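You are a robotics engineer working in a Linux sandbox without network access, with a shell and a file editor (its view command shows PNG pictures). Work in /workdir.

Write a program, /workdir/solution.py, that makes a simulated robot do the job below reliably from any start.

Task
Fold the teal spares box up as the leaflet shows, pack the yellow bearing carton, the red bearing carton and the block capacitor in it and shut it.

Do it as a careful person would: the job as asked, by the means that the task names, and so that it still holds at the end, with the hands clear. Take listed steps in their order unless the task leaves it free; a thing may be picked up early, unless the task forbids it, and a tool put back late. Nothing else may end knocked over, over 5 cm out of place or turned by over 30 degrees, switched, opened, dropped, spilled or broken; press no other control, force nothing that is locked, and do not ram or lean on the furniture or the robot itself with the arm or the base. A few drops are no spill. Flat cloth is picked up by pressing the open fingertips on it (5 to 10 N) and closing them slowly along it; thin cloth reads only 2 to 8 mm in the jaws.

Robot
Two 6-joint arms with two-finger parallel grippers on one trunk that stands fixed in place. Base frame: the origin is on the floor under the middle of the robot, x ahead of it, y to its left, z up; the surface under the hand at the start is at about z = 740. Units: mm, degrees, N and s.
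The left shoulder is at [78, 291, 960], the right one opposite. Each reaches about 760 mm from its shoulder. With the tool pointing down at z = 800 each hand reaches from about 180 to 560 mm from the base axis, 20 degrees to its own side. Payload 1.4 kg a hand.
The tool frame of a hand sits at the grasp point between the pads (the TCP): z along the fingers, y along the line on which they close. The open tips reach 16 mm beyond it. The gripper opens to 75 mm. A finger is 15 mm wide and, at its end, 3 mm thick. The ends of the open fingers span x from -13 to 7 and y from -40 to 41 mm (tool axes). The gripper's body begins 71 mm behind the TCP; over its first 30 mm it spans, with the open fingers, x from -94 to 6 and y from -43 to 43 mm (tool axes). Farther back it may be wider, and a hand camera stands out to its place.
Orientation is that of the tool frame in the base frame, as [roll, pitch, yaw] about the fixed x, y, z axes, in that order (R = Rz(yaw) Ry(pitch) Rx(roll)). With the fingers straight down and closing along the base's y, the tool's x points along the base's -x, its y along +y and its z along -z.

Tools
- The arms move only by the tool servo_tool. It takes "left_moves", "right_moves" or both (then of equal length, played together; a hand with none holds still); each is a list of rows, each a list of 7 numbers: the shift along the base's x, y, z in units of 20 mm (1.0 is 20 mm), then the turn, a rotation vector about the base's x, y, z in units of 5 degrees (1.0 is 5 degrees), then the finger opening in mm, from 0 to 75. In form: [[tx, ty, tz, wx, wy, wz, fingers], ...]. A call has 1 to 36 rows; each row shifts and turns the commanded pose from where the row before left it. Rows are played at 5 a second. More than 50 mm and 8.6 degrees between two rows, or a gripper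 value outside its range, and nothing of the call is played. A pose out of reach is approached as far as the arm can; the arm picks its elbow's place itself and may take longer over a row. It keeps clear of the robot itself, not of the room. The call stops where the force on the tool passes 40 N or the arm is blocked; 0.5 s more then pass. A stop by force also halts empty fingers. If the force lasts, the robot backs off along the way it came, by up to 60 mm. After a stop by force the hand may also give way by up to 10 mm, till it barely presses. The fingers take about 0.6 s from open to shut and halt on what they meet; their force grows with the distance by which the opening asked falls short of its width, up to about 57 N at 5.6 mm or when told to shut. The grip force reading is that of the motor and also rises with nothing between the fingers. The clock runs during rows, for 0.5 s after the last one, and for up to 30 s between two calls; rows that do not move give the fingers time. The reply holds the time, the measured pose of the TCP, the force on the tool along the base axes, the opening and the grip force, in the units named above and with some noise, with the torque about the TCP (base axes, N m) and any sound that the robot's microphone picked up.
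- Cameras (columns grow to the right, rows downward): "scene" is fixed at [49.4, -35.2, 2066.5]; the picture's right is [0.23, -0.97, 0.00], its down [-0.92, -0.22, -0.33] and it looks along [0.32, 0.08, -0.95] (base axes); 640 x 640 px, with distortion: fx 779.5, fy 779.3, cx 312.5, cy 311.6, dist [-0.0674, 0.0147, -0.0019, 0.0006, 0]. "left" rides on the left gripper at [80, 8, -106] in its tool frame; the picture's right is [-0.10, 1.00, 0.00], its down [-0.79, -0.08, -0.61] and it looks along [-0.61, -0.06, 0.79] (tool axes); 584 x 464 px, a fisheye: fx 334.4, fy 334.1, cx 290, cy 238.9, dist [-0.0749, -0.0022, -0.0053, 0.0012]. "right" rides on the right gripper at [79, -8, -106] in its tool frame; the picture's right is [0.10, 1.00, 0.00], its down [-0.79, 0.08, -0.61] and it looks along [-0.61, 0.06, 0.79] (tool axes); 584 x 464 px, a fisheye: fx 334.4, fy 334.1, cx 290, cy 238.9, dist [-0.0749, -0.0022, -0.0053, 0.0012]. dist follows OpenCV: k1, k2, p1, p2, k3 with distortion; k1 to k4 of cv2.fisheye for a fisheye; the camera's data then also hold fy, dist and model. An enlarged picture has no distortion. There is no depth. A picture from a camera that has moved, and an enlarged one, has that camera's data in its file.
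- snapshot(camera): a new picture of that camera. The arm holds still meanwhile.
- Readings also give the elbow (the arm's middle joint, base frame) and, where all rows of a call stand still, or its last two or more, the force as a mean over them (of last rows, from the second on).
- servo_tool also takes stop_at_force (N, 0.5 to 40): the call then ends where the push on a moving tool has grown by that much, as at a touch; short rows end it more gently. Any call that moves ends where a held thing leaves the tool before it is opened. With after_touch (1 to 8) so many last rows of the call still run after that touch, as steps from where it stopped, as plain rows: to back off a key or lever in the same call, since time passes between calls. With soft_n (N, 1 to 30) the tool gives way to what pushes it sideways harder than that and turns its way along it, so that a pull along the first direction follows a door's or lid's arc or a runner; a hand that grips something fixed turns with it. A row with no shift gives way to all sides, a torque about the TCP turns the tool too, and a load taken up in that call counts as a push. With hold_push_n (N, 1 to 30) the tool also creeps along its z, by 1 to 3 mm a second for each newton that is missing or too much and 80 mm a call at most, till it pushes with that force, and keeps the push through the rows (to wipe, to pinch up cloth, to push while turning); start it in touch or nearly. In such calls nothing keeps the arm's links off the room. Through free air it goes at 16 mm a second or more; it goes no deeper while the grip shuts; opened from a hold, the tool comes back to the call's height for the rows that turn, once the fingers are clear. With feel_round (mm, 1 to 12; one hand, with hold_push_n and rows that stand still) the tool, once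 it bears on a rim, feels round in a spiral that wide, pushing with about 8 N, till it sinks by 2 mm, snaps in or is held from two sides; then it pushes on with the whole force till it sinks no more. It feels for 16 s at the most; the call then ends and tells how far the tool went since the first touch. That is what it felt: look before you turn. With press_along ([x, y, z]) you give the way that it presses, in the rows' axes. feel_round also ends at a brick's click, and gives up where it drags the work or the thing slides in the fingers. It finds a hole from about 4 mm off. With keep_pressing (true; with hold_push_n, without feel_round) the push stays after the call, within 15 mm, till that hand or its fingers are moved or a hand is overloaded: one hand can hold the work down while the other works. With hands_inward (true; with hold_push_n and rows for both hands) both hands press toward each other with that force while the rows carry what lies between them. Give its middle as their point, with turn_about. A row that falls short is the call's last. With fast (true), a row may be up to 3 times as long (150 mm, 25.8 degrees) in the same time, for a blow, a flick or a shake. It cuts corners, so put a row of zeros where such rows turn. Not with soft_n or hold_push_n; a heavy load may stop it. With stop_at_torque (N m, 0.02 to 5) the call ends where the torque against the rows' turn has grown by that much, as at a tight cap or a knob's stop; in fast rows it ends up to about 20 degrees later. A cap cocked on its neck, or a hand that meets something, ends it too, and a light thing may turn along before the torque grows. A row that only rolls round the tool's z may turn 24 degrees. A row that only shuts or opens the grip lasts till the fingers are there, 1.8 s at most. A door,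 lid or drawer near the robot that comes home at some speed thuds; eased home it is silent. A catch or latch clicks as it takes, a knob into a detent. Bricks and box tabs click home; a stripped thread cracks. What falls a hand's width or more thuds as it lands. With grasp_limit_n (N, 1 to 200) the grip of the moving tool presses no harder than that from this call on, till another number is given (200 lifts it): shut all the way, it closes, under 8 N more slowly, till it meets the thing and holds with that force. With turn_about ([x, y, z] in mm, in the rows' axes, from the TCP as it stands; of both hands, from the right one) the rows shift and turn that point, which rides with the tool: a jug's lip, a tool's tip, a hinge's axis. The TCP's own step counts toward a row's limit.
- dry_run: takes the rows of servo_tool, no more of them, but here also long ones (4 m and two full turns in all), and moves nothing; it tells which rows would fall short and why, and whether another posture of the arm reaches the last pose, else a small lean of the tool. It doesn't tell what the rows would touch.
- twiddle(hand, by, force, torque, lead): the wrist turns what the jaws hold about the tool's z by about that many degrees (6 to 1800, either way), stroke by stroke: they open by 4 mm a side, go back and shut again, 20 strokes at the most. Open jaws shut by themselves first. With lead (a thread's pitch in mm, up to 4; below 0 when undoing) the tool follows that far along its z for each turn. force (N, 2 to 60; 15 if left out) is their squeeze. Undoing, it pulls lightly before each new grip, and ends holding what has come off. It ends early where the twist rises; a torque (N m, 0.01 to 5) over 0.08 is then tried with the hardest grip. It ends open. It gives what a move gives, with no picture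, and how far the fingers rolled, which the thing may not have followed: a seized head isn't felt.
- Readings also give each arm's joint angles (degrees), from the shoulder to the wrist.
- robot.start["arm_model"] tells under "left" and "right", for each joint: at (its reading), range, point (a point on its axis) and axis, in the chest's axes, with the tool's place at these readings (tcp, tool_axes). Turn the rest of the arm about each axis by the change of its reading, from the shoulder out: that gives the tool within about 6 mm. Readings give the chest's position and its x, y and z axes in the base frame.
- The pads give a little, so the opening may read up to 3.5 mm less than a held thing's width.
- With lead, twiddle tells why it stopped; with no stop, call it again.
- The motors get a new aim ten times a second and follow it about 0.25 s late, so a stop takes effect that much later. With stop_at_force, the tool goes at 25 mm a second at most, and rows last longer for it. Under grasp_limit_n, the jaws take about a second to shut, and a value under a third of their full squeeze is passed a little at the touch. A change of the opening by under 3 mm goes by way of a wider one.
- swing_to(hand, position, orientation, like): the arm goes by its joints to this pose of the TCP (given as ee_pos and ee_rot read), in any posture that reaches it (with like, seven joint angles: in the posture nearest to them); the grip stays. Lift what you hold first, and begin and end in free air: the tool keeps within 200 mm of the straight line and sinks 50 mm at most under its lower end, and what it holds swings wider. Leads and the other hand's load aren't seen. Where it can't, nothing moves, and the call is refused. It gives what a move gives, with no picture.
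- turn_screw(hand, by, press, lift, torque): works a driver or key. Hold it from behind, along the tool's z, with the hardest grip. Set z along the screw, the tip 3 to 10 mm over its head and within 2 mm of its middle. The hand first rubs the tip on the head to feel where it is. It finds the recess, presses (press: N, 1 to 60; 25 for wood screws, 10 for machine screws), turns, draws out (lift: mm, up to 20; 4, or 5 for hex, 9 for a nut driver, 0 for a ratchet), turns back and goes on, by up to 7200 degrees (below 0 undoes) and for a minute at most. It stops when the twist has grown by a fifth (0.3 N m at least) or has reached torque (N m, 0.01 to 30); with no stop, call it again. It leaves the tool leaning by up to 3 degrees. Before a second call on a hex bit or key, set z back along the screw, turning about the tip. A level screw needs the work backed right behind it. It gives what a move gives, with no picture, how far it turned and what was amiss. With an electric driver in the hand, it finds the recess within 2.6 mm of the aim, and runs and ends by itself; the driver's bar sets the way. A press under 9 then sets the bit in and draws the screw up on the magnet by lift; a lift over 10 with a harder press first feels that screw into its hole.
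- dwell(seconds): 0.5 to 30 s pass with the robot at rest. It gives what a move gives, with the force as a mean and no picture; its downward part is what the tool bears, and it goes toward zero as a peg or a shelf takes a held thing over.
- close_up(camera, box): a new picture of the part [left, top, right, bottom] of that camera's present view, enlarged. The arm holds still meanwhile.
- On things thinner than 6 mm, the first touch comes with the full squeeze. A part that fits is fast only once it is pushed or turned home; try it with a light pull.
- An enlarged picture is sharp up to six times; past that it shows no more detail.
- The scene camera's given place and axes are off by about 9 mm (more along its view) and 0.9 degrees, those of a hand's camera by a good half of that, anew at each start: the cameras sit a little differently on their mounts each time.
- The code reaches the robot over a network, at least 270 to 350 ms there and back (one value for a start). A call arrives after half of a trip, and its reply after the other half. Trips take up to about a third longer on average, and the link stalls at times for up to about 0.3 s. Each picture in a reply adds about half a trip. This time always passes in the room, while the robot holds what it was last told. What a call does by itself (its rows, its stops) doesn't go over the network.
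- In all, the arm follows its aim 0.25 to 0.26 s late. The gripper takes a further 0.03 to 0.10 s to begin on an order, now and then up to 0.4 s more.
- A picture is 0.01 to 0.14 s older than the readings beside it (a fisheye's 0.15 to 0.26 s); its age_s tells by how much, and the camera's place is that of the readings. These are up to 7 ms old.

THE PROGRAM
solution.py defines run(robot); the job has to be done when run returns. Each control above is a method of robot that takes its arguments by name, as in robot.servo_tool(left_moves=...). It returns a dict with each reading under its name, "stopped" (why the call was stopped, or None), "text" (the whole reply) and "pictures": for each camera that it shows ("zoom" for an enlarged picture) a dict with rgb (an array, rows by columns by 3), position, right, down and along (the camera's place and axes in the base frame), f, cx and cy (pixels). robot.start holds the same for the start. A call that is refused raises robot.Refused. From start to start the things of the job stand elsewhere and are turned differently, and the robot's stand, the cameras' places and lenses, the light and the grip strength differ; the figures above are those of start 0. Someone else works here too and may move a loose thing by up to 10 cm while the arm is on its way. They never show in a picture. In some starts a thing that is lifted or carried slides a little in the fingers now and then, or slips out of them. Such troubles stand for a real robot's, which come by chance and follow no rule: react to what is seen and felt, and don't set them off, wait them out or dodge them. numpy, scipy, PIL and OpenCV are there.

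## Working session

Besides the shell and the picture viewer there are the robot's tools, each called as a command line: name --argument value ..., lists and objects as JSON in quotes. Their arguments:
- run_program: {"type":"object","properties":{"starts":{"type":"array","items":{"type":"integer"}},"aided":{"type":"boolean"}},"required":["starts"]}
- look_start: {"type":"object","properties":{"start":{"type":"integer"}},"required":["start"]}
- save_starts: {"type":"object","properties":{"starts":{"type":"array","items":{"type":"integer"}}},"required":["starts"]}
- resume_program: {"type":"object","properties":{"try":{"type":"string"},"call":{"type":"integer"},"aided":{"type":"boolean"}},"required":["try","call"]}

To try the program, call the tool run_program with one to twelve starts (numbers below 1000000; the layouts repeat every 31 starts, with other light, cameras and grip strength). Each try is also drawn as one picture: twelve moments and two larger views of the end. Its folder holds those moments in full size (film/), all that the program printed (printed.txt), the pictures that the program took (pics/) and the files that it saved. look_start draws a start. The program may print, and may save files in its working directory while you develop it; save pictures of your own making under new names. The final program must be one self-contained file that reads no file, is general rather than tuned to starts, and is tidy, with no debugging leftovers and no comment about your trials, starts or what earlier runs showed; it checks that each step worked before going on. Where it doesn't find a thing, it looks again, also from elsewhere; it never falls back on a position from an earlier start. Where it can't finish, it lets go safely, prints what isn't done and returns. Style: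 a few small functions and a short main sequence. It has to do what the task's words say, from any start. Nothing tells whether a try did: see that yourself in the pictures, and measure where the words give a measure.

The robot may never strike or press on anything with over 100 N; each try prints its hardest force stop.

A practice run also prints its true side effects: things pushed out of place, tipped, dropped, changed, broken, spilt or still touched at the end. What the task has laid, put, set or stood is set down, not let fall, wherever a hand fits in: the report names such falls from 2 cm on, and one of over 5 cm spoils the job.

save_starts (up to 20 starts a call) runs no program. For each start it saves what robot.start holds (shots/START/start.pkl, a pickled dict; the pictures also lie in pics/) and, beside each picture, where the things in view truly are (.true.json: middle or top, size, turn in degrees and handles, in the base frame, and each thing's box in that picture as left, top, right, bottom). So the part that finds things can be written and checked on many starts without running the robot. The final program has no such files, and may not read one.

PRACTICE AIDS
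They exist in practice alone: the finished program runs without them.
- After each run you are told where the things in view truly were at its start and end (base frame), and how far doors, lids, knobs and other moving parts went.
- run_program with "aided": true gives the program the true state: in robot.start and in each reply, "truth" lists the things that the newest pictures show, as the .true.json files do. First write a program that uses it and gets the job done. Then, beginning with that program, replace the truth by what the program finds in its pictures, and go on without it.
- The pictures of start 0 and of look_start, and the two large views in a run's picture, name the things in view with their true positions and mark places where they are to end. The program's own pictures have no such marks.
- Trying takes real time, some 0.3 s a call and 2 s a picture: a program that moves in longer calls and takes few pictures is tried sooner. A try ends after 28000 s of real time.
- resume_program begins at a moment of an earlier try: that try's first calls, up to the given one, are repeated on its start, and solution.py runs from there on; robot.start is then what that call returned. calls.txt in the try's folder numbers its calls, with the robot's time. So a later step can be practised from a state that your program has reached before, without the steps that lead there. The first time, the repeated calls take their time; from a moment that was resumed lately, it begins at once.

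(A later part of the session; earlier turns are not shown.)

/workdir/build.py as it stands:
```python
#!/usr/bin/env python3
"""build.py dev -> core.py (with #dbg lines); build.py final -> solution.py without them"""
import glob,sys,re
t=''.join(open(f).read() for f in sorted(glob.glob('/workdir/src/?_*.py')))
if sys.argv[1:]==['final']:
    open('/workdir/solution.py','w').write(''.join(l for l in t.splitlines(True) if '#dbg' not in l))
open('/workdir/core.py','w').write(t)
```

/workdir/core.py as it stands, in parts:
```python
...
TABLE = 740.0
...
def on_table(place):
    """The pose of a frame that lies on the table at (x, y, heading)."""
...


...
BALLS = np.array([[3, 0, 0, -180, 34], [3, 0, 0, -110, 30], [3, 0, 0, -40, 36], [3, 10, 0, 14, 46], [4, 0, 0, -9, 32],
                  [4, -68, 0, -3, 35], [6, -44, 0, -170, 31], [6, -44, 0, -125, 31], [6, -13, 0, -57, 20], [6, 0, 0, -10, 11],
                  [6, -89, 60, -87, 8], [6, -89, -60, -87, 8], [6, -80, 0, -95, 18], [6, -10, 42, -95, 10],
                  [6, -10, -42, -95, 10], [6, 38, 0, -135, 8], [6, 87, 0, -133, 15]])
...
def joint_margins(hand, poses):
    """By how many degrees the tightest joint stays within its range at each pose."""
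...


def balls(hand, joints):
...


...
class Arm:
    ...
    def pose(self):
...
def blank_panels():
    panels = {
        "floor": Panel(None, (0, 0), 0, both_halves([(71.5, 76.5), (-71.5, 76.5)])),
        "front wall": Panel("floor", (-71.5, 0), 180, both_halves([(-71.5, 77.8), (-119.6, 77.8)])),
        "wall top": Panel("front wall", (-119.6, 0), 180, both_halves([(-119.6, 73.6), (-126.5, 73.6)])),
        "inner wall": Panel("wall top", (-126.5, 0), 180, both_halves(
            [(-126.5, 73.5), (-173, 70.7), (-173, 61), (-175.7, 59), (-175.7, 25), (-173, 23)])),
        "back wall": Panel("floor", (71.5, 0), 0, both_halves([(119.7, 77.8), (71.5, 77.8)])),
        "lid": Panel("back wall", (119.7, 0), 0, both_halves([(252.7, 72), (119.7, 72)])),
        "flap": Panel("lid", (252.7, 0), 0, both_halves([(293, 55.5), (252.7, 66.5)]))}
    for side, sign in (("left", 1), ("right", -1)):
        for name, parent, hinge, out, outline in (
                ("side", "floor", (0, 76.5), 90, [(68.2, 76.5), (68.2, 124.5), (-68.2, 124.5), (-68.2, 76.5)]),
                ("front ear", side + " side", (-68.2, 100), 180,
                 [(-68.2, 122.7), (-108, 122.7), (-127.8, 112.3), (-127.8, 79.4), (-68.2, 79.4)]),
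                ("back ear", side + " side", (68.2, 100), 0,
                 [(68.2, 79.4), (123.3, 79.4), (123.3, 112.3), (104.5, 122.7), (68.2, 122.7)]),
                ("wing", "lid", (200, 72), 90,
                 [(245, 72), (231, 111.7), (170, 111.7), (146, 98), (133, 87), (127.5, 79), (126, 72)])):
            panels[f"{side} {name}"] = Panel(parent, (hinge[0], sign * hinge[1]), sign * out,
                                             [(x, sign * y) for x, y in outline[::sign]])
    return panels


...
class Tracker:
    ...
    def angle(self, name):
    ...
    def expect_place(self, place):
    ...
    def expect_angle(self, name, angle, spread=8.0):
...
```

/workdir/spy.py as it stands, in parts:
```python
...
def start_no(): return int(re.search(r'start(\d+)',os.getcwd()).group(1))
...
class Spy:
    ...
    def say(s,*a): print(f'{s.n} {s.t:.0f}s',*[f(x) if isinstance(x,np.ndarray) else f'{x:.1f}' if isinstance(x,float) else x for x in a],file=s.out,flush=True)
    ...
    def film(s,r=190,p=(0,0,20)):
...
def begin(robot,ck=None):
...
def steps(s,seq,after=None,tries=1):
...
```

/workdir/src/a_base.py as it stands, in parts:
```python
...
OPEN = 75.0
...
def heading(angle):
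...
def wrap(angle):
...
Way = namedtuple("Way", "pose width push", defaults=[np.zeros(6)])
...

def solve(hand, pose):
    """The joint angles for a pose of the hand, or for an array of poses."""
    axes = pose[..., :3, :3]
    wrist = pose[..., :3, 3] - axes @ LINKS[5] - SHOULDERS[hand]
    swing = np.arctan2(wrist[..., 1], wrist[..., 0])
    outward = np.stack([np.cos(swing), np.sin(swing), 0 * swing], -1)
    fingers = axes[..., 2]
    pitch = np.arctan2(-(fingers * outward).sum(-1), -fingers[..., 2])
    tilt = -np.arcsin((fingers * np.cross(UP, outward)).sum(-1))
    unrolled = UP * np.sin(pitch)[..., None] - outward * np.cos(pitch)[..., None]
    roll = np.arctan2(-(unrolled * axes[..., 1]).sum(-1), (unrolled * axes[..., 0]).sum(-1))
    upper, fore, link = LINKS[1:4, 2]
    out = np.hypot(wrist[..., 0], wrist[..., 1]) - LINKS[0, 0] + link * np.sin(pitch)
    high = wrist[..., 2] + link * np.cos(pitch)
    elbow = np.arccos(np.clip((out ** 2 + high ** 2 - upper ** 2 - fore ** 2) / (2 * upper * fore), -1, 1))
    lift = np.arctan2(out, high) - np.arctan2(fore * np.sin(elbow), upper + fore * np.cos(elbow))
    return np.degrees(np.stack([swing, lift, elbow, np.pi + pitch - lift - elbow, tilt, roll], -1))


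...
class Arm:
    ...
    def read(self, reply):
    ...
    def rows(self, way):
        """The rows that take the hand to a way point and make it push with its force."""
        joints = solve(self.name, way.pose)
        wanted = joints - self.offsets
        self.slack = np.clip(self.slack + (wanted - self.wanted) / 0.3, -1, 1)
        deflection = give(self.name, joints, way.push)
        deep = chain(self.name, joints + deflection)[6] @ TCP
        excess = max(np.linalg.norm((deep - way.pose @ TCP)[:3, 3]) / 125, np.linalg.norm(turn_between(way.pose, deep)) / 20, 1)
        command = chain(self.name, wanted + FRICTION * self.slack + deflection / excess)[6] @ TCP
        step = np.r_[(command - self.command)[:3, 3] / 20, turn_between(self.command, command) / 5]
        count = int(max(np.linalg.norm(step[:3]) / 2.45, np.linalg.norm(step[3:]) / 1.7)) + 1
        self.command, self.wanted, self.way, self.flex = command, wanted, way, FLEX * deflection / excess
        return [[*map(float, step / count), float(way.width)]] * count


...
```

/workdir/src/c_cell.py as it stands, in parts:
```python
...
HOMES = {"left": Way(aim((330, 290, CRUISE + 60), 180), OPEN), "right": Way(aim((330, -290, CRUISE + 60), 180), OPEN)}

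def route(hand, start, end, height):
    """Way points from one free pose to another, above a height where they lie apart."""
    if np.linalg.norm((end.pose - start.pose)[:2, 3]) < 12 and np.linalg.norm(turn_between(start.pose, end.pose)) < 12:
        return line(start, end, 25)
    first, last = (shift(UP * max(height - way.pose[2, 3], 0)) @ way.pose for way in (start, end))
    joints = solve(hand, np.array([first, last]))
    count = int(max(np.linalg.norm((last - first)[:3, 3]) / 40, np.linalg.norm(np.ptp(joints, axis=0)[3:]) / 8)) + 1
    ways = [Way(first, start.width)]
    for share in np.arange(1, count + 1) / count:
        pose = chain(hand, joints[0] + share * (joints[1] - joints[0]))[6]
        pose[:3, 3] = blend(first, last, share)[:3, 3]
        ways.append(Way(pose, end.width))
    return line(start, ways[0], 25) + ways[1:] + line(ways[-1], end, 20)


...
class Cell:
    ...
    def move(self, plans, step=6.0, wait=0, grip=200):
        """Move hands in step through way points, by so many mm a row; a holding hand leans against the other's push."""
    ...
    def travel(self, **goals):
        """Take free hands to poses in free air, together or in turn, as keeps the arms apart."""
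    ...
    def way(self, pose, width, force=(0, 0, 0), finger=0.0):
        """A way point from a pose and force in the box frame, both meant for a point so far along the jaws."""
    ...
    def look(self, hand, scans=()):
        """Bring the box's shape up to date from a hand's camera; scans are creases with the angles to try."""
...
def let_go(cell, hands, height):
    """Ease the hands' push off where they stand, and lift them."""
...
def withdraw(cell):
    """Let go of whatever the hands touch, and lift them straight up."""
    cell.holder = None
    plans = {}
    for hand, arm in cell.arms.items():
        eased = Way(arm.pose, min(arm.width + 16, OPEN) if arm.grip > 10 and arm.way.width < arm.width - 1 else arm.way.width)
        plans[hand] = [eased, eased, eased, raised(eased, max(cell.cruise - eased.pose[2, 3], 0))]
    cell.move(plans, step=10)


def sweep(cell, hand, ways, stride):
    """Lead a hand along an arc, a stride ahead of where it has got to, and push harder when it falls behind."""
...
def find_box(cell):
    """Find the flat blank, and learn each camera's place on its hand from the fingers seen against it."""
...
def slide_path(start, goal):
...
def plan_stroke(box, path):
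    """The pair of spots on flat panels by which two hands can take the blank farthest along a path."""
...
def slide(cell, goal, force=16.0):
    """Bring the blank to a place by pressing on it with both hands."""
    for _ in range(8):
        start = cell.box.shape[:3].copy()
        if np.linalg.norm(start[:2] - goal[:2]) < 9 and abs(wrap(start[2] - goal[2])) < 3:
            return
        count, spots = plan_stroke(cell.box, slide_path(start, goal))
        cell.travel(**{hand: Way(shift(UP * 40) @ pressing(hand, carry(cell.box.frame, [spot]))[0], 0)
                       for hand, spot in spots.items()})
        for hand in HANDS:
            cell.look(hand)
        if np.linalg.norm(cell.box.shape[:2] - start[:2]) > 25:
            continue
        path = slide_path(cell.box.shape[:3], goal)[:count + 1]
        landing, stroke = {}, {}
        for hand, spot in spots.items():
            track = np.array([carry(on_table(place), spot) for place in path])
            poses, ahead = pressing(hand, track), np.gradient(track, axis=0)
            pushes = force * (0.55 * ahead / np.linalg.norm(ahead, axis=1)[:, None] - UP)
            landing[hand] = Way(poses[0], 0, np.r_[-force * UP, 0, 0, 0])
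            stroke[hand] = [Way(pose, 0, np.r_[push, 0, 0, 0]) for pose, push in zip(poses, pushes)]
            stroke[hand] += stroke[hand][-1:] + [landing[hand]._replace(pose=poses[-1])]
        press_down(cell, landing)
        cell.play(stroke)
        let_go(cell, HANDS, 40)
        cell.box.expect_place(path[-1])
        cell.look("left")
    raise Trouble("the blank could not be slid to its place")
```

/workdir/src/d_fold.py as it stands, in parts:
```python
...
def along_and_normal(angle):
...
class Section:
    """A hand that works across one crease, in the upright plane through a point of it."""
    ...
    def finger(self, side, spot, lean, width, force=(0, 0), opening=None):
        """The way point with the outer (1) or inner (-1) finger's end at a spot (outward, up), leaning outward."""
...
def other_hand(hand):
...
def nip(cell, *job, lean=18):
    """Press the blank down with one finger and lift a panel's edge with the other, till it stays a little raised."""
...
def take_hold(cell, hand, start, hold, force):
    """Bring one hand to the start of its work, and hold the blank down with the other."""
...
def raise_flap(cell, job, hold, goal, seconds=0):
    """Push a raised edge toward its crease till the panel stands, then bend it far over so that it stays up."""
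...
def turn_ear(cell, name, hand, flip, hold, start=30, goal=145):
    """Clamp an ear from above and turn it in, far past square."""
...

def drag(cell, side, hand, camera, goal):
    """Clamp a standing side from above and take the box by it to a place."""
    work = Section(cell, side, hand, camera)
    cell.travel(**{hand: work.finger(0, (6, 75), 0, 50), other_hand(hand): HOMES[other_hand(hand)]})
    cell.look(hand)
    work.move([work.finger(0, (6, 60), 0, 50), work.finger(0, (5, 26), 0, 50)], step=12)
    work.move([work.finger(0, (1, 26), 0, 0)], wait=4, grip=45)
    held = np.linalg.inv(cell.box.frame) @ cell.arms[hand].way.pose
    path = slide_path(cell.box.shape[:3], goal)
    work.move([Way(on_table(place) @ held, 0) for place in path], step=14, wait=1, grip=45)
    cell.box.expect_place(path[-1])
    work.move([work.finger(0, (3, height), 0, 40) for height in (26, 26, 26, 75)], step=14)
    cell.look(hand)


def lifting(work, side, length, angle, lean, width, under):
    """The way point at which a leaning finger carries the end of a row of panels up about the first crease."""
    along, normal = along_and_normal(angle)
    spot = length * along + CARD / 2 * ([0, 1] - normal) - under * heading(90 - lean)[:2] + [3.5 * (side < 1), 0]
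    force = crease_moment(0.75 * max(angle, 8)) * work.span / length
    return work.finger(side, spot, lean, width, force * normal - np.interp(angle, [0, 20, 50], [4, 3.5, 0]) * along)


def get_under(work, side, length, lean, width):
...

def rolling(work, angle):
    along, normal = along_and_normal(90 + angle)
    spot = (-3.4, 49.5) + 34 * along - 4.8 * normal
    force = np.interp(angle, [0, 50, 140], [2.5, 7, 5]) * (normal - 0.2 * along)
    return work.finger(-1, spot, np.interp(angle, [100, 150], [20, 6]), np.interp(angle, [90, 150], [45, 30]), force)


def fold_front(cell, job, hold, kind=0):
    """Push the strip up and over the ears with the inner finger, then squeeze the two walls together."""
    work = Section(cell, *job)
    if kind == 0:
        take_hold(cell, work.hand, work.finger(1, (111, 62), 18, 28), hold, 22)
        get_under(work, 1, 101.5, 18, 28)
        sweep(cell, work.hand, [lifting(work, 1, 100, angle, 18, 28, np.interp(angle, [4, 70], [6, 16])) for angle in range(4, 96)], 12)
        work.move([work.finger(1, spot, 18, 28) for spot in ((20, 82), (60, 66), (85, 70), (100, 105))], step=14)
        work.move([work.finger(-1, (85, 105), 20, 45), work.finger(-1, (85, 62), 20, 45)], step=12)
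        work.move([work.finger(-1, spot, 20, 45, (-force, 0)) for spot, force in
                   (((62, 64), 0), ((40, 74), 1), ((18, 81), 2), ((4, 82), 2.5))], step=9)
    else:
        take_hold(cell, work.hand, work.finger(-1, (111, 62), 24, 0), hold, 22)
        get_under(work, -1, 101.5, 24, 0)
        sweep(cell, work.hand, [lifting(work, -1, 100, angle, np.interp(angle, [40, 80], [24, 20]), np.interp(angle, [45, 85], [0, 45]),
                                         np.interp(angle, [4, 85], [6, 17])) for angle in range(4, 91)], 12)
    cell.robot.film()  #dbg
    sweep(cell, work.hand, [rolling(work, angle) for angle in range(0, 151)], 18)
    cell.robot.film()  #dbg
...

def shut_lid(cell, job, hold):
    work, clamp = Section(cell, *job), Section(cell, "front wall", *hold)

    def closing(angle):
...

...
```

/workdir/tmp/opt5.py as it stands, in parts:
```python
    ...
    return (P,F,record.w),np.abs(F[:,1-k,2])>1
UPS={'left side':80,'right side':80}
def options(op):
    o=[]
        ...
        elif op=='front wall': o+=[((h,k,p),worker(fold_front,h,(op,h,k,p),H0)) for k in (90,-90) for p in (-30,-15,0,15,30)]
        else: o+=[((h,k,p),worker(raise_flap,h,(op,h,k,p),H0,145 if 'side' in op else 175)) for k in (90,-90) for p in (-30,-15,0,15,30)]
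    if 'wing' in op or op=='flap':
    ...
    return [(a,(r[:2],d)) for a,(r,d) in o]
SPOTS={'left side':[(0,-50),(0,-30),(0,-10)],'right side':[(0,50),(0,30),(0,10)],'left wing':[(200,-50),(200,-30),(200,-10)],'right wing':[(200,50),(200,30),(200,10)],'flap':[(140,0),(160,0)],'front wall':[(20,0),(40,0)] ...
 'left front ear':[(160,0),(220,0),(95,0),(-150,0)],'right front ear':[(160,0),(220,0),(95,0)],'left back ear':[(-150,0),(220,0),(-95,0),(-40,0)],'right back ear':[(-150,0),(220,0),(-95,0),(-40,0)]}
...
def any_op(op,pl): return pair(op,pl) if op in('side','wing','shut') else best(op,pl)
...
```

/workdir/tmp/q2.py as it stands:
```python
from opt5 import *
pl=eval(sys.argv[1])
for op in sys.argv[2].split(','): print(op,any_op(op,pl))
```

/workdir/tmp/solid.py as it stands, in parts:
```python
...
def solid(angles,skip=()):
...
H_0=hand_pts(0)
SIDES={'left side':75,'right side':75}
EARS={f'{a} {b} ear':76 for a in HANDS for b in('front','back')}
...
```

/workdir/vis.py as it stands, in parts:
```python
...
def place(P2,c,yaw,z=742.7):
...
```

```bash
cd /workdir; python3 - <<'E'
p='src/a_base.py'; t=open(p).read()
t=t.replace('''def solve(hand, pose):
    """The joint angles for a pose of the hand, or for an array of poses."""''','''def solve(hand, pose, bent=0):
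    """The joint angles for a pose of the hand, or an array of poses; the elbow stays bent by so much."""''')
t=t.replace("(2 * upper * fore), -1, 1))","(2 * upper * fore), -1, heading(bent)[0]))")
t=t.replace("        joints = solve(self.name, way.pose)\n        wanted","        joints = solve(self.name, way.pose, 17)\n        wanted")
open(p,'w').write(t)
p='src/c_cell.py'; t=open(p).read()
t=t.replace("Way(arm.pose, min(arm.width + 16, OPEN) if arm.grip > 10 and arm.way.width < arm.width - 1 else arm.way.width)","Way(arm.pose, min(arm.width + 16, OPEN))")
t=t.replace("joints = solve(hand, np.array([first, last]))","joints = solve(hand, np.array([first, last]), 17)")
t=t.replace('''def slide(cell, goal, force=10.0):''','XX').replace("if np.linalg.norm(start[:2] - goal[:2]) < 9 and abs(wrap(start[2] - goal[2])) < 3:","if np.linalg.norm(start[:2] - goal[:2]) < 14 and abs(wrap(start[2] - goal[2])) < 5:")
t=t.replace("    for _ in range(8):\n        start","    for _ in range(14):\n        start")
t=t.replace("        count, spots = plan_stroke(cell.box, slide_path(start, goal))","        beyond = goal + [0, 0, np.clip(0.6 * wrap(goal[2] - start[2]), -14, 14)]\n        count, spots = plan_stroke(cell.box, slide_path(start, beyond))")
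t=t.replace("path = slide_path(cell.box.shape[:3], goal)[:count + 1]","path = slide_path(cell.box.shape[:3], beyond)[:count + 1]").replace("force * (0.55 * ahead","force * (0.62 * ahead")
open(p,'w').write(t)
p='src/d_fold.py'; t=open(p).read()
a=t.index('def rolling'); b=t.index('def shut_lid')
t=t[:a]+'''def rolling(work, angle):
    """The way point at which the inner finger rolls the inner wall over the top of the front wall."""
    along, normal = along_and_normal(90 + angle)
    spot = (-3.4, 49.5) + np.interp(angle, [50, 100], [24, 33]) * along - 4.8 * normal
    force = np.interp(angle, [0, 20, 45, 100, 150], [3, 6, 9.5, 6.5, 6]) * (normal - 0.2 * along)
    return work.finger(-1, spot, np.interp(angle, [100, 150], [20, 6]), np.interp(angle, [90, 150], [45, 30]), force)


def fold_front(cell, job, hold):
    """Push the strip up and over the ears with the inner finger, then squeeze the two walls together."""
    work = Section(cell, *job)
    take_hold(cell, work.hand, work.finger(-1, (111, 62), 24, 0), hold, 22)
    get_under(work, -1, 101.5, 24, 0)
    sweep(cell, work.hand, [lifting(work, -1, 100, angle, np.interp(angle, [40, 80], [24, 20]), np.interp(angle, [45, 85], [0, 45]),
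                                     np.interp(angle, [4, 60, 90], [6, 14, 25])) for angle in range(4, 91)], 12)
    sweep(cell, work.hand, [rolling(work, angle) for angle in range(0, 151)], 18)
    work.move([work.finger(0, (-3.4 - 0.2 * opening, 18), 0, opening) for opening in (24, 16)], wait=1)
    work.move([work.finger(0, (-3.4, 18), 0, 0)], wait=4, grip=40)
    work.move([work.finger(0, (-3.4, height), 0, 30) for height in (18, 18, 18, 75)], step=14)
    for name in ("front wall", "wall top", "inner wall", "left side", "right side", "left front ear", "right front ear"):
        cell.box.expect_angle(name, 90, 3)
    let_go(cell, [cell.holder], 62)


'''+t[b:]
open(p,'w').write(t)
t=open('tmp/solid.py').read().replace("'left side':75,'right side':75","'left side':94,'right side':94"); open('tmp/solid.py','w').write(t)
t=open('tmp/opt5.py').read().replace("145 if 'side' in op else 175","158 if 'side' in op else 174").replace("'left side':80,'right side':80","'left side':92,'right side':92").replace("(0,50),(0,30),(0,10)","(0,45),(0,30),(0,10),(-30,40),(30,40)"); open('tmp/opt5.py','w').write(t)
E
./build.py; cd tmp; python3 q2.py "(380,-40,-25)" "left side,right side"; python3 q2.py "(360,50,-82)" "left back ear,right back ear,left front ear,right front ear,front wall"; for p in "(360,100,-82)" "(370,140,-85)" "(390,120,-90)"; do python3 q2.py $p "left wing,right wing,flap"; done
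```

```text
left side (8, ('left', 90, 0), ((0, -10), 0, 0, 22, -120), [22, 140, 41, 15, 14])
right side (20, ('right', -90, -30), ((0, 10), -120, 0, 22, -180), [18, 130, 55, 40, 30])
left back ear (30, ('right', 0), ((-150, 0), -90, 0, 0, 0), [15, 143, 60, 40, 51])
right back ear (37, ('right', 180), ((-150, 0), -90, 0, 12, -180), [29, 63, 164, 40, 53])
left front ear (40, ('left', 0), ((160, 0), -150, 0, 0, 0), [30, 124, 77, 40, 47])
right front ear (40, ('left', 180), ((220, 0), -150, 0, 0, 0), [23, 44, 184, 40, 56])
front wall (21, ('left', 90, -15), ((40, 0), -120, 0, 12, -60), [20, 97, 86, 40, 26])
left wing (13, ('right', 90, -30), ((200, -30), 150, 0, 22, -180), [22, 152, 52, 40, 23])
right wing (14, ('right', -90, -30), ((200, 10), -120, 0, 22, -180), [17, 48, 164, 40, 24])
flap (24, ('right', -90, 0), ((140, 0), 120, 0, 30, -180), [36, 123, 95, 31, 38])
left wing (12, ('right', 90, -30), ((200, -30), 150, 0, 22, -180), [14, 152, 48, 40, 22])
right wing (-1, ('left', -90, 15), ((200, 30), -180, 0, 22, 30), [48, 30, 197, 25, 7])
flap (24, ('right', -90, 0), ((140, 0), 120, 0, 30, -180), [36, 120, 85, 32, 38])
left wing (12, ('right', 90, -30), ((200, -30), 150, 0, 22, -180), [12, 153, 49, 40, 22])
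right wing (2, ('left', -90, 15), ((200, 10), -180, 0, 30, 60), [47, 27, 200, 23, 11])
flap (25, ('right', -90, 30), ((140, 0), -90, 0, 30, -180), [30, 50, 176, 40, 37])
```

```bash
cd /workdir/tmp; cat > q7.py <<'E'
from opt5 import *
op=sys.argv[1]
for u in eval(sys.argv[2]):
    print('u',u)
    for x in eval(sys.argv[3]):
        row=[]
        for y in eval(sys.argv[4]):
            r=any_op(op,(x,y,u)); row.append(f"{r[0]:3d}"+(f"{r[1][0][0]}{'+' if r[1][1]>0 else '-'}" if len(r)>1 else '  '))
        print(x,' '.join(row))
E
(python3 q7.py "left side" "(10,-10,-25,-45,-65,-85)" "(330,360,390,420)" "(-120,-80,-40,0,40,80,120)" > o1.txt &
python3 q7.py "right side" "(10,-10,-25,-45,-65,-85)" "(330,360,390,420)" "(-120,-80,-40,0,40,80,120)" > o2.txt; wait); paste o1.txt o2.txt | expand -t 50
```

```text
u 10                                              u 10
330   5l-   6l+  11l+   8l+   8l+   6l+   6l+     330   8r-   3r-   3r-   5l+   4r-   4r-   2r-
360   7l+  13l+  12l+  11l+  11l+  11l+   9l+     360   9r-  10r-  11r-  11r-  10r-   7r-   7r-
390   7l+   7l+  14l+  14l+  14l+  14l+   9l+     390  17r-  13r-  10r-   6r-   7r-   7r-   4r-
420   0l+   7l+   7l+  14l+  14l+  11l+  10l+     420   5r-   6r-   6r-   6r-   5r-   0r-   3r-
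u -10                                             u -10
330   2l+   4l+  -1l+   3r-  -1l+  -1l+   8l+     330   9r-   8r-   8r-   8r-  11r-   6r-   8r+
360   7l+   7l+  10l+  11l+  11l+  10l+   9l+     360   9r-  11r-  11r-  11r-  12r-  13r-   7r-
390   3l+   7l+   7l+   6l+  10l+   9l+   8l+     390   9r-  15r-  18r-  18r-  19r-   7r-   7r-
420   3l+   0l+   5l+   6l+   6l+   6l+   5l+     420  10r-  11r-  18r-  19r-   7r-   7r-   0r-
u -25                                             u -25
330   0l+  -1l+   0l+   5l+   6l+   7l+   1l+     330  12r-  12r-  11r-  11r-  17r-  17r-  18r-
360   0l+   5l+  11l+  13l+  13l+  13l+  13l+     360  20r-  20r-  20r-  20r-  20r-  20r-   9r-
390   0l+   0l+   7l+  12l+  13l+  13l+  13l+     390  18r-  20r-  20r-  20r-  18r-  16r-  14r+
420   0l+   0l+   0l+   0l+   0l+   7l+   6l+     420  11r-  17r-  18r-  18r-  18r-  21r+  21r+
u -45                                             u -45
330   1r+  -3r-   0l+   1l+  -1l+   5l+   1l+     330  12r-  12r-  15r-  15r-  12r-  12r-  12r-
360   3l+   3l+   2l+   5l+   9l+   9l+   9l+     360  20r-  20r-  20r-  20r-  20r-  20r-  20r-
390  -1l+   4l+   1l+   0l+   0l+   0l+   0l+     390  20r-  20r-  20r-  20r-  21r-  21r-  21r-
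420   1l+   0l+   0l+   0l+   0l+   0l+   0l+     420  19r-  20r-  20r-  20r-  20r-  20r-  20r-
u -65                                             u -65
330   6r+   6r+  -1r+  -4l+  -3l+  -3l+  -3l+     330   6r-   6r-   5r-   5r-   3r-  -3l-  -3l-
360   7r+   1r+   1l+   2l+   2l+   1l+   3l+     360  20r-  20r-  20r-  20r-  15r-   1r-  -7r-
390   0l+   0l+   0l+  -3l+  -6l+  -6l+  -6l+     390  20r-  20r-  20r-  20r-  20r-   9r-   0l-
420 -40l+ -20l+ -32l+ -32l+ -32l+ -31l- -18l-     420  20r-  20r-  20r-  20r-  20r-  15r-   4r-
u -85                                             u -85
330   3r+   1r+   3r-   3r-  -1l+   2l+   9l-     330 -30r- -30r- -30r- -29l- -29l- -29l- -29l-
360  15r+  14r+   8r+  -1r+  -1l+   2l+  12l-     360  -3r-  -6l-  -2l-  -2l-  -2l-  -2l-  -2l-
390  15r+  12r+  10r+   2r+  -9l-  -3l+  -8l+     390  15r-   4l-   4l-  -6r+  -4l-  -8l-   3r+
420  -5r+  -3r+ -29r+ -40l+ -40l+ -40l+ -40l+     420  17r-   8r-   4l-   2l-  -7r+  -2r+   1r+
```

```bash
cd /workdir/tmp; cat > q8.py <<'E'
from opt5 import *
op=sys.argv[1]
for p in eval(sys.argv[2]): print(op,p,any_op(op,p))
E
(python3 q8.py "left side" "[(360,-30,-25),(350,-30,-27),(365,-15,-30),(375,-110,-85),(375,-110,-95),(375,-140,-90),(390,-110,-100),(375,-80,-100),(375,-60,-110),(400,-100,-115)]" > o1.txt &
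python3 q8.py "right side" "[(390,-60,-45),(370,-60,-55),(410,-60,-35),(375,-110,-85)]" > o2.txt; wait); cat o1.txt o2.txt
```

```text
left side (360, -30, -25) (12, ('left', 90, 0), ((0, -30), 0, 0, 12, -120), [27, 120, 61, 15, 16])
left side (350, -30, -27) (3, ('left', 90, 0), ((0, -10), -60, 0, 30, -120), [28, 113, 66, 21, 10])
left side (365, -15, -30) (13, ('left', 90, 0), ((0, -30), 0, 0, 12, -120), [25, 132, 44, 17, 16])
left side (375, -110, -85) (15, ('right', 90, -30), ((0, -10), 120, 0, 22, -180), [21, 158, 62, 35, 25])
left side (375, -110, -95) (10, ('right', 90, -30), ((0, -30), -30, 0, 30, -180), [11, 145, 82, 32, 27])
left side (375, -140, -90) (12, ('right', 90, -30), ((0, -10), 120, 0, 22, -180), [21, 153, 86, 29, 22])
left side (390, -110, -100) (1, ('right', 90, -30), ((0, -30), -30, 0, 22, -150), [6, 145, 80, 32, 18])
left side (375, -80, -100) (3, ('right', -90, 15), ((0, -10), -180, 0, 30, -120), [20, 145, 15, 36, 12])
left side (375, -60, -110) (-2, ('right', -90, 15), ((0, -10), -180, 0, 30, -120), [27, 150, 25, 33, 8])
left side (400, -100, -115) (-4, ('right', -90, 15), ((0, -10), -180, 0, 30, -120), [26, 153, 60, 21, 5])
right side (390, -60, -45) (20, ('right', -90, -30), ((0, 10), -120, 0, 22, -180), [34, 100, 97, 40, 30])
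right side (370, -60, -55) (20, ('right', -90, -30), ((0, 10), -120, 0, 22, -180), [36, 65, 115, 40, 30])
right side (410, -60, -35) (20, ('right', -90, -30), ((0, 10), -120, 0, 22, -180), [21, 139, 80, 40, 30])
right side (375, -110, -85) (2, ('right', -90, -30), ((0, 30), -150, 0, 22, -180), [10, 12, 187, 35, 13])
```

```bash
cd /workdir/tmp; (python3 q2.py "(360,80,-82)" "left back ear,right back ear,left front ear,right front ear,front wall,left wing,right wing,flap,shut" > o1.txt & python3 q2.py "(365,70,-76)" "left back ear,right back ear,left front ear,right front ear,front wall,left wing,right wing,flap,shut" > o2.txt; wait); cat o1.txt o2.txt
```

```text
left back ear (23, ('left', 0), ((220, 0), -150, 0, 22, -30), [14, 143, 60, 40, 33])
right back ear (37, ('right', 180), ((-150, 0), -90, 0, 12, -180), [25, 63, 164, 40, 52])
left front ear (40, ('left', 0), ((160, 0), -150, 0, 0, 0), [34, 124, 77, 40, 47])
right front ear (40, ('left', 180), ((220, 0), -150, 0, 0, 0), [29, 44, 184, 40, 56])
front wall (21, ('left', 90, -15), ((40, 0), -120, 0, 12, -60), [22, 97, 84, 40, 26])
left wing (13, ('right', 90, -30), ((200, -30), 150, 0, 22, -180), [21, 153, 65, 40, 23])
right wing (16, ('right', -90, -30), ((200, 10), -120, 0, 22, -180), [19, 48, 178, 40, 26])
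flap (23, ('right', -90, 30), ((140, 0), -90, 0, 30, -180), [31, 51, 167, 40, 35])
shut (23, (90, -15, -90, 30), array([22., 30., 29., 86., 30.]))
left back ear (14, ('left', 0), ((220, 0), -150, 0, 12, -30), [9, 150, 53, 40, 17])
right back ear (37, ('right', 180), ((-150, 0), -90, 0, 12, -180), [28, 77, 151, 40, 58])
left front ear (40, ('left', 0), ((160, 0), -150, 0, 0, 0), [27, 120, 82, 40, 47])
right front ear (37, ('left', 180), ((220, 0), -150, 0, 0, 0), [18, 43, 184, 40, 55])
front wall (21, ('left', 90, -15), ((40, 0), -120, 0, 12, -60), [23, 78, 88, 40, 26])
left wing (-8, ('right', 90, -30))
right wing (17, ('right', -90, -30), ((200, 30), -120, 0, 22, -150), [30, 87, 168, 27, 28])
flap (20, ('right', -90, 30), ((140, 0), -90, 0, 30, -180), [39, 80, 141, 40, 32])
shut (25, (90, -15, -90, 30), array([23., 39., 33., 91., 32.]))
```

```bash
cd /workdir; python3 - <<'E'
p='src/c_cell.py'; t=open(p).read()
t=t.replace('''def route(hand''','''def comfort(hand, poses):
    """How far, in about mm, an arm stays from its joints' limits, the trunk and the leaflet's corner at each pose."""
    x, y, z = np.moveaxis(balls(hand, solve(hand, np.asarray(poses))), -1, 0)
    trunk = np.maximum(x - 165, z - 885)
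    leaflet = np.maximum(570 + 0.3 * (z - TABLE) - x, -30 - y)
    return np.minimum(2 * joint_margins(hand, poses), (np.minimum(trunk, leaflet) - BALLS[:, 4]).min(-1))


def route(hand''')
open(p,'w').write(t)
p='src/d_fold.py'; t=open(p).read()
a=t.index('def drag'); b=t.index('def lifting')
t=t[:a]+'''def drag(cell, goal):
    """Clamp a standing side from above and take the box by it to a place."""
    def ease(work):
        held = np.linalg.inv(cell.box.frame) @ work.finger(0, (0, 26), 0, 0).pose
        poses = [on_table(place) @ held for place in slide_path(cell.box.shape[:3], goal)]
        return min(comfort(work.hand, poses).min(), 45) - abs(work.pitch) / 4

    work = max((Section(cell, f"{side} side", hand, camera, pitch) for side in HANDS if cell.box.angle(f"{side} side") > 60
                for hand in HANDS for camera in (90, -90) for pitch in (-20, 0, 20)), key=ease)
    cell.robot.say("drag", work.name, work.hand, work.camera - work.out, work.pitch, ease(work))  #dbg
    cell.travel(**{work.hand: work.finger(0, (0, 75), 0, 50), other_hand(work.hand): HOMES[other_hand(work.hand)]})
    cell.look(work.hand)
    work.move([work.finger(0, (0, 60), 0, 50), work.finger(0, (0, 26), 0, 50)], step=12)
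    work.move([work.finger(0, (0, 26), 0, 0)], wait=4, grip=45)
    held = np.linalg.inv(cell.box.frame) @ cell.arms[work.hand].way.pose
    path = slide_path(cell.box.shape[:3], goal)
    work.move([Way(on_table(place) @ held, 0) for place in path], step=14, wait=1, grip=45)
    cell.box.expect_place(path[-1])
    work.move([work.finger(0, (0, height), 0, 40) for height in (26, 26, 26, 75)], step=14)
    cell.look(work.hand)


'''+t[b:]
open(p,'w').write(t)
E
./build.py; cat > solution.py <<'E'
import sys; sys.path.insert(0,'/workdir')
from spy import *
def run(robot):
    s,c=begin(robot); V=start_no()//31
    def chk(h): s.film(); c.look(h)
    def single(n,h,k,p0,p,hold,g,sec=0): return (n.replace(' ','_'),lambda:(nip(c,n,h,k,p0),raise_flap(c,(n,h,k,p),hold,g,sec),chk(h)))
    def ear(n,h,fl,hold): return (n.replace(' ','_'),lambda:(turn_ear(c,n,h,fl,hold),chk(h)))
    def sl(n,*p): return (n,lambda:slide(c,np.array(p,float)))
    def dr(n,*p): return (n,lambda:drag(c,np.array(p,float)))
    ears=[ear('left back ear','right',0,((-150,0),-120,0,0,0)),ear('right back ear','right',180,((-150,0),-90,0,12,180)),
          ear('left front ear','left',0,((160,0),-150,0,0,0)),ear('right front ear','left',180,((220,0),-150,0,0,0))]
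    front=[('nip',lambda:nip(c,'inner wall','left',90,0,lean=32)),('front',lambda:(fold_front(c,('front wall','left',90,-15),((40,0),-120,0,12,-60)),chk('left')))]
    lid=[single('left wing','right',90,0,-30,((200,-30),150,0,22,180),170),single('right wing','right',-90,-5,-30,((200,10),-120,0,22,180),170),single('flap','right',-90,5,0,((140,0),120,0,22,180),174,20)]
    shut=('shut',lambda:(shut_lid(c,('back wall','right',-90,30),('left',90,-15)),s.film(),let_go(c,['right'],50),s.film()))
    g=[158,154,160][V%3]
    seq=[('find',lambda:find_box(c)),sl('R',390,-60,-45),single('right side','right',-90,0,-30,((0,10),-120,0,22,180),g,8),dr('L',362,-28,-25),
         single('left side','left',90,3,*[(0,((0,-30),0,0,12,-120)),(15,((0,-30),180,0,22,-60))][V%2],g,8),dr('B',360,45,-82)]+ears+front+[dr('W',360,85,-82)]+lid+[shut]
    steps(s,seq,tries=0)
E
```

```text
(no output)
```

run_program --starts '[22,53,82]' --aided true

```text
start 22: the program ran to its end; ended at 29 s after 16 calls; force stops 1, the hardest at 40 N; side effects: none; picture: runs/027_start22/film.png
truly, at the start (base frame, mm): teal spares box middle [483.0, 2.0, 741.0], turned -157.0 degrees; bearing carton middle [335.0, 324.0, 748.0], turned 118.0 degrees; teal spares box inside top [484.0, 0.0, 743.0], turned -157.0 degrees; bearing carton middle [542.0, 443.0, 748.0], turned -41.0 degrees; block capacitor middle [280.0, -210.0, 750.0], turned 137.0 degrees; teal spares box inner wall middle [425.0, 140.0, 741.0], turned to 0.0 degrees (shut 90.0, open 0.0); teal spares box wall top middle [435.0, 115.0, 741.0], turned to -0.0 degrees (shut 90.0, open 0.0); teal spares box right side middle [391.0, -38.0, 741.0], turned to -0.0 degrees (shut 90.0, open 0.0); teal spares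 box right front ear middle [353.0, 52.0, 741.0], turned to -0.0 degrees (shut 90.0, open 0.0); teal spares box front wall middle [446.0, 90.0, 741.0], turned to -0.0 degrees (shut 90.0, open 0.0); teal spares box right back ear middle [428.0, -125.0, 741.0], turned to 0.0 degrees (shut 90.0, open 0.0); teal spares box left front ear middle [538.0, 131.0, 741.0], turned to -0.0 degrees (shut 90.0, open 0.0); teal spares box back wall middle [521.0, -87.0, 741.0], turned to -0.0 degrees (shut 90.0, open 0.0); teal spares box right lid wing middle [474.0, -208.0, 741.0], turned to 0.0 degrees (shut 90.0, open 0.0); teal spares box left side middle [576.0, 41.0, 741.0], turned to -0.0 degrees (shut 90.0, open 0.0); teal spares box lid middle [556.0, -170.0, 741.0], turned to 0.0 degrees (shut 90.0, open 0.0)
truly, at the end (base frame, mm): teal spares box middle [456.0, -17.0, 742.0], turned -151.0 degrees; bearing carton middle [335.0, 324.0, 748.0], turned 118.0 degrees; teal spares box inside top [457.0, -18.0, 743.0], turned -151.0 degrees; bearing carton middle [542.0, 443.0, 748.0], turned -41.0 degrees; block capacitor middle [280.0, -210.0, 750.0], turned 137.0 degrees; teal spares box lid middle [546.0, -180.0, 742.0], turned to -0.0 degrees (shut 90.0, open 0.0); teal spares box inner wall middle [384.0, 115.0, 741.0], turned to 0.2 degrees (shut 90.0, open 0.0); teal spares box wall top middle [397.0, 91.0, 742.0], turned to -0.1 degrees (shut 90.0, open 0.0); teal spares box front wall middle [410.0, 67.0, 742.0], turned to -0.0 degrees (shut 90.0, open 0.0); teal spares box back wall middle [503.0, -101.0, 742.0], turned to 0.0 degrees (shut 90.0, open 0.0); teal spares box left front ear middle [497.0, 117.0, 742.0], turned to 0.1 degrees (shut 90.0, open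 0.0); teal spares box right lid wing middle [469.0, -226.0, 742.0], turned to 0.4 degrees (shut 90.0, open 0.0); teal spares box left lid wing middle [627.0, -139.0, 742.0], turned to 0.6 degrees (shut 90.0, open 0.0); teal spares box lid flap middle [588.0, -255.0, 742.0], turned to 0.1 degrees (shut 90.0, open 0.0); teal spares box right back ear middle [414.0, -149.0, 742.0], turned to 0.0 degrees (shut 90.0, open 0.0); teal spares box left back ear middle [590.0, -52.0, 742.0], turned to 0.1 degrees (shut 90.0, open 0.0)
truly, parts that move: teal spares box inner wall turns from 90 (shut) to 0 (open) degrees: 0 at the start, 0 to 0.2 on the way, 0.2 at the end; teal spares box wall top turns from 90 (shut) to 0 (open) degrees: -0 at the start, -0.1 to -0 on the way, -0.1 at the end; teal spares box right side turns from 90 (shut) to 0 (open) degrees: -0 at the start, -0 to -0 on the way, -0 at the end; teal spares box right front ear turns from 90 (shut) to 0 (open) degrees: -0 at the start, -0 to -0 on the way, -0 at the end; teal spares box front wall turns from 90 (shut) to 0 (open) degrees: -0 at the start, -0.1 to -0 on the way, -0 at the end; teal spares box right back ear turns from 90 (shut) to 0 (open) degrees: 0 at the start, 0 to 0 on the way, 0 at the end; teal spares box left front ear turns from 90 (shut) to 0 (open) degrees: -0 at the start, -0 to 0.1 on the way, 0.1 at the end; teal spares box back wall turns from 90 (shut) to 0 (open) degrees: -0 at the start, -0.1 to -0 on the way, 0 at the end

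start 53: the program ran to its end; ended at 116 s after 63 calls; force stops 0; side effects: none; picture: runs/027_start53/film.png
truly, at the start (base frame, mm): teal spares box middle [483.0, 2.0, 741.0], turned -157.0 degrees; bearing carton middle [335.0, 324.0, 748.0], turned 118.0 degrees; teal spares box inside top [484.0, 0.0, 743.0], turned -157.0 degrees; bearing carton middle [542.0, 443.0, 748.0], turned -41.0 degrees; block capacitor middle [280.0, -210.0, 750.0], turned 137.0 degrees; teal spares box right side middle [391.0, -38.0, 741.0], turned to -0.0 degrees (shut 90.0, open 0.0); teal spares box right back ear middle [428.0, -125.0, 741.0], turned to 0.0 degrees (shut 90.0, open 0.0); teal spares box right front ear middle [353.0, 52.0, 741.0], turned to -0.0 degrees (shut 90.0, open 0.0); teal spares box inner wall middle [425.0, 140.0, 741.0], turned to 0.0 degrees (shut 90.0, open 0.0); teal spares box right lid wing middle [474.0, -208.0, 741.0], turned to 0.0 degrees (shut 90.0, open 0.0); teal spares box wall top middle [435.0, 115.0, 741.0], turned to -0.0 degrees (shut 90.0, open 0.0); teal spares box back wall middle [521.0, -86.0, 741.0], turned to -0.0 degrees (shut 90.0, open 0.0); teal spares box front wall middle [446.0, 90.0, 741.0], turned to -0.0 degrees (shut 90.0, open 0.0); teal spares box lid middle [556.0, -170.0, 741.0], turned to 0.0 degrees (shut 90.0, open 0.0); teal spares box left front ear middle [538.0, 131.0, 741.0], turned to -0.0 degrees (shut 90.0, open 0.0); teal spares box left side middle [576.0, 41.0, 741.0], turned to -0.0 degrees (shut 90.0, open 0.0)
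truly, at the end (base frame, mm): teal spares box middle [417.0, -47.0, 742.0], turned -137.0 degrees; bearing carton middle [335.0, 324.0, 748.0], turned 118.0 degrees; teal spares box inside top [418.0, -48.0, 743.0], turned -137.0 degrees; bearing carton middle [542.0, 443.0, 748.0], turned -41.0 degrees; block capacitor middle [218.0, -160.0, 750.0], turned 139.0 degrees; teal spares box right side middle [360.0, -100.0, 766.0], turned to 86.1 degrees (shut 90.0, open 0.0); teal spares box right back ear middle [423.0, -172.0, 765.0], turned to -6.4 degrees (shut 90.0, open 0.0); teal spares box right front ear middle [290.0, -33.0, 765.0], turned to -10.2 degrees (shut 90.0, open 0.0); teal spares box front wall middle [352.0, 23.0, 742.0], turned to 0.2 degrees (shut 90.0, open 0.0); teal spares box back wall middle [483.0, -116.0, 742.0], turned to -0.0 degrees (shut 90.0, open 0.0); teal spares box wall top middle [333.0, 43.0, 742.0], turned to -0.2 degrees (shut 90.0, open 0.0); teal spares box left side middle [491.0, 22.0, 742.0], turned to 0.4 degrees (shut 90.0, open 0.0); teal spares box inner wall middle [314.0, 63.0, 742.0], turned to 0.1 degrees (shut 90.0, open 0.0); teal spares box left front ear middle [424.0, 93.0, 742.0], turned to 0.1 degrees (shut 90.0, open 0.0); teal spares box left back ear middle [556.0, -47.0, 742.0], turned to 0.4 degrees (shut 90.0, open 0.0); teal spares box right lid wing middle [481.0, -246.0, 742.0], turned to 0.7 degrees (shut 90.0, open 0.0)
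truly, parts that move: teal spares box right side turns from 90 (shut) to 0 (open) degrees: -0 at the start, -0 to 144.4 on the way, 86.1 at the end; teal spares box right back ear turns from 90 (shut) to 0 (open) degrees: 0 at the start, -19.6 to 0.3 on the way, -6.4 at the end; teal spares box right front ear turns from 90 (shut) to 0 (open) degrees: -0 at the start, -23 to 0.1 on the way, -10.2 at the end; teal spares box inner wall turns from 90 (shut) to 0 (open) degrees: 0 at the start, 0 to 0.3 on the way, 0.1 at the end; teal spares box right lid wing turns from 90 (shut) to 0 (open) degrees: 0 at the start, 0 to 0.7 on the way, 0.7 at the end; teal spares box wall top turns from 90 (shut) to 0 (open) degrees: -0 at the start, -0.2 to -0 on the way, -0.2 at the end; teal spares box back wall turns from 90 (shut) to 0 (open) degrees: -0 at the start, -0.1 to 0.1 on the way, -0 at the end; teal spares box front wall turns from 90 (shut) to 0 (open) degrees: -0 at the start, -0.1 to 0.2 on the way, 0.2 at the end

start 82: the program ran to its end; ended at 124 s after 64 calls; force stops 0; side effects: none; picture: runs/027_start82/film.png
truly, at the start (base frame, mm): teal spares box middle [403.0, -59.0, 741.0], turned 139.0 degrees; bearing carton middle [419.0, 452.0, 748.0], turned -101.0 degrees; teal spares box inside top [402.0, -60.0, 743.0], turned 139.0 degrees; bearing carton middle [552.0, 269.0, 748.0], turned 132.0 degrees; block capacitor middle [418.0, -336.0, 750.0], turned 151.0 degrees; teal spares box back wall middle [340.0, -131.0, 741.0], turned to -0.0 degrees (shut 90.0, open 0.0); teal spares box right back ear middle [264.0, -65.0, 741.0], turned to 0.0 degrees (shut 90.0, open 0.0); teal spares box lid middle [281.0,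 -200.0, 741.0], turned to 0.0 degrees (shut 90.0, open 0.0); teal spares box right side middle [327.0, 7.0, 741.0], turned to -0.0 degrees (shut 90.0, open 0.0); teal spares box right front ear middle [391.0, 81.0, 741.0], turned to -0.0 degrees (shut 90.0, open 0.0); teal spares box right lid wing middle [211.0, -143.0, 741.0], turned to 0.0 degrees (shut 90.0, open 0.0); teal spares box left back ear middle [416.0, -197.0, 741.0], turned to 0.0 degrees (shut 90.0, open 0.0); teal spares box left side middle [479.0, -125.0, 741.0], turned to -0.0 degrees (shut 90.0, open 0.0); teal spares box left lid wing middle [347.0, -261.0, 741.0], turned to 0.0 degrees (shut 90.0, open 0.0); teal spares box front wall middle [465.0, 13.0, 741.0], turned to -0.0 degrees (shut 90.0, open 0.0); teal spares box lid flap middle [225.0, -265.0, 741.0], turned to 0.0 degrees (shut 90.0, open 0.0)
truly, at the end (base frame, mm): teal spares box middle [419.0, -20.0, 742.0], turned -132.0 degrees; bearing carton middle [419.0, 452.0, 748.0], turned -101.0 degrees; teal spares box inside top [420.0, -21.0, 743.0], turned -132.0 degrees; bearing carton middle [552.0, 269.0, 748.0], turned 132.0 degrees; block capacitor middle [495.0, -362.0, 750.0], turned 127.0 degrees; teal spares box right side middle [366.0, -78.0, 766.0], turned to 86.1 degrees (shut 90.0, open 0.0); teal spares box right back ear middle [436.0, -143.0, 765.0], turned to -5.5 degrees (shut 90.0, open 0.0); teal spares box right front ear middle [291.0, -17.0, 765.0], turned to -9.9 degrees (shut 90.0, open 0.0); teal spares box front wall middle [347.0, 44.0, 742.0], turned to 0.0 degrees (shut 90.0, open 0.0); teal spares box back wall middle [490.0, -83.0, 742.0], turned to -0.0 degrees (shut 90.0, open 0.0); teal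 spares box wall top middle [327.0, 63.0, 742.0], turned to -0.2 degrees (shut 90.0, open 0.0); teal spares box left side middle [486.0, 55.0, 742.0], turned to 0.3 degrees (shut 90.0, open 0.0); teal spares box inner wall middle [307.0, 81.0, 742.0], turned to 0.3 degrees (shut 90.0, open 0.0); teal spares box left front ear middle [413.0, 120.0, 742.0], turned to 0.0 degrees (shut 90.0, open 0.0); teal spares box left back ear middle [556.0, -8.0, 742.0], turned to 0.3 degrees (shut 90.0, open 0.0); teal spares box right lid wing middle [499.0, -213.0, 742.0], turned to 0.6 degrees (shut 90.0, open 0.0)
truly, parts that move: teal spares box back wall turns from 90 (shut) to 0 (open) degrees: -0 at the start, -0 to 0.2 on the way, -0 at the end; teal spares box right back ear turns from 90 (shut) to 0 (open) degrees: 0 at the start, -20.1 to 0.4 on the way, -5.5 at the end; teal spares box lid turns from 90 (shut) to 0 (open) degrees: 0 at the start, -0.2 to 0.1 on the way, -0.2 at the end; teal spares box right side turns from 90 (shut) to 0 (open) degrees: -0 at the start, -0 to 144.4 on the way, 86.1 at the end; teal spares box right front ear turns from 90 (shut) to 0 (open) degrees: -0 at the start, -23.2 to -0 on the way, -9.9 at the end; teal spares box right lid wing turns from 90 (shut) to 0 (open) degrees: 0 at the start, 0 to 0.7 on the way, 0.6 at the end; teal spares box left back ear turns from 90 (shut) to 0 (open) degrees: 0 at the start, 0 to 0.4 on the way, 0.3 at the end; teal spares box left side turns from 90 (shut) to 0 (open) degrees: -0 at the start, -0 to 0.3 on the way, 0.3 at the end
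```

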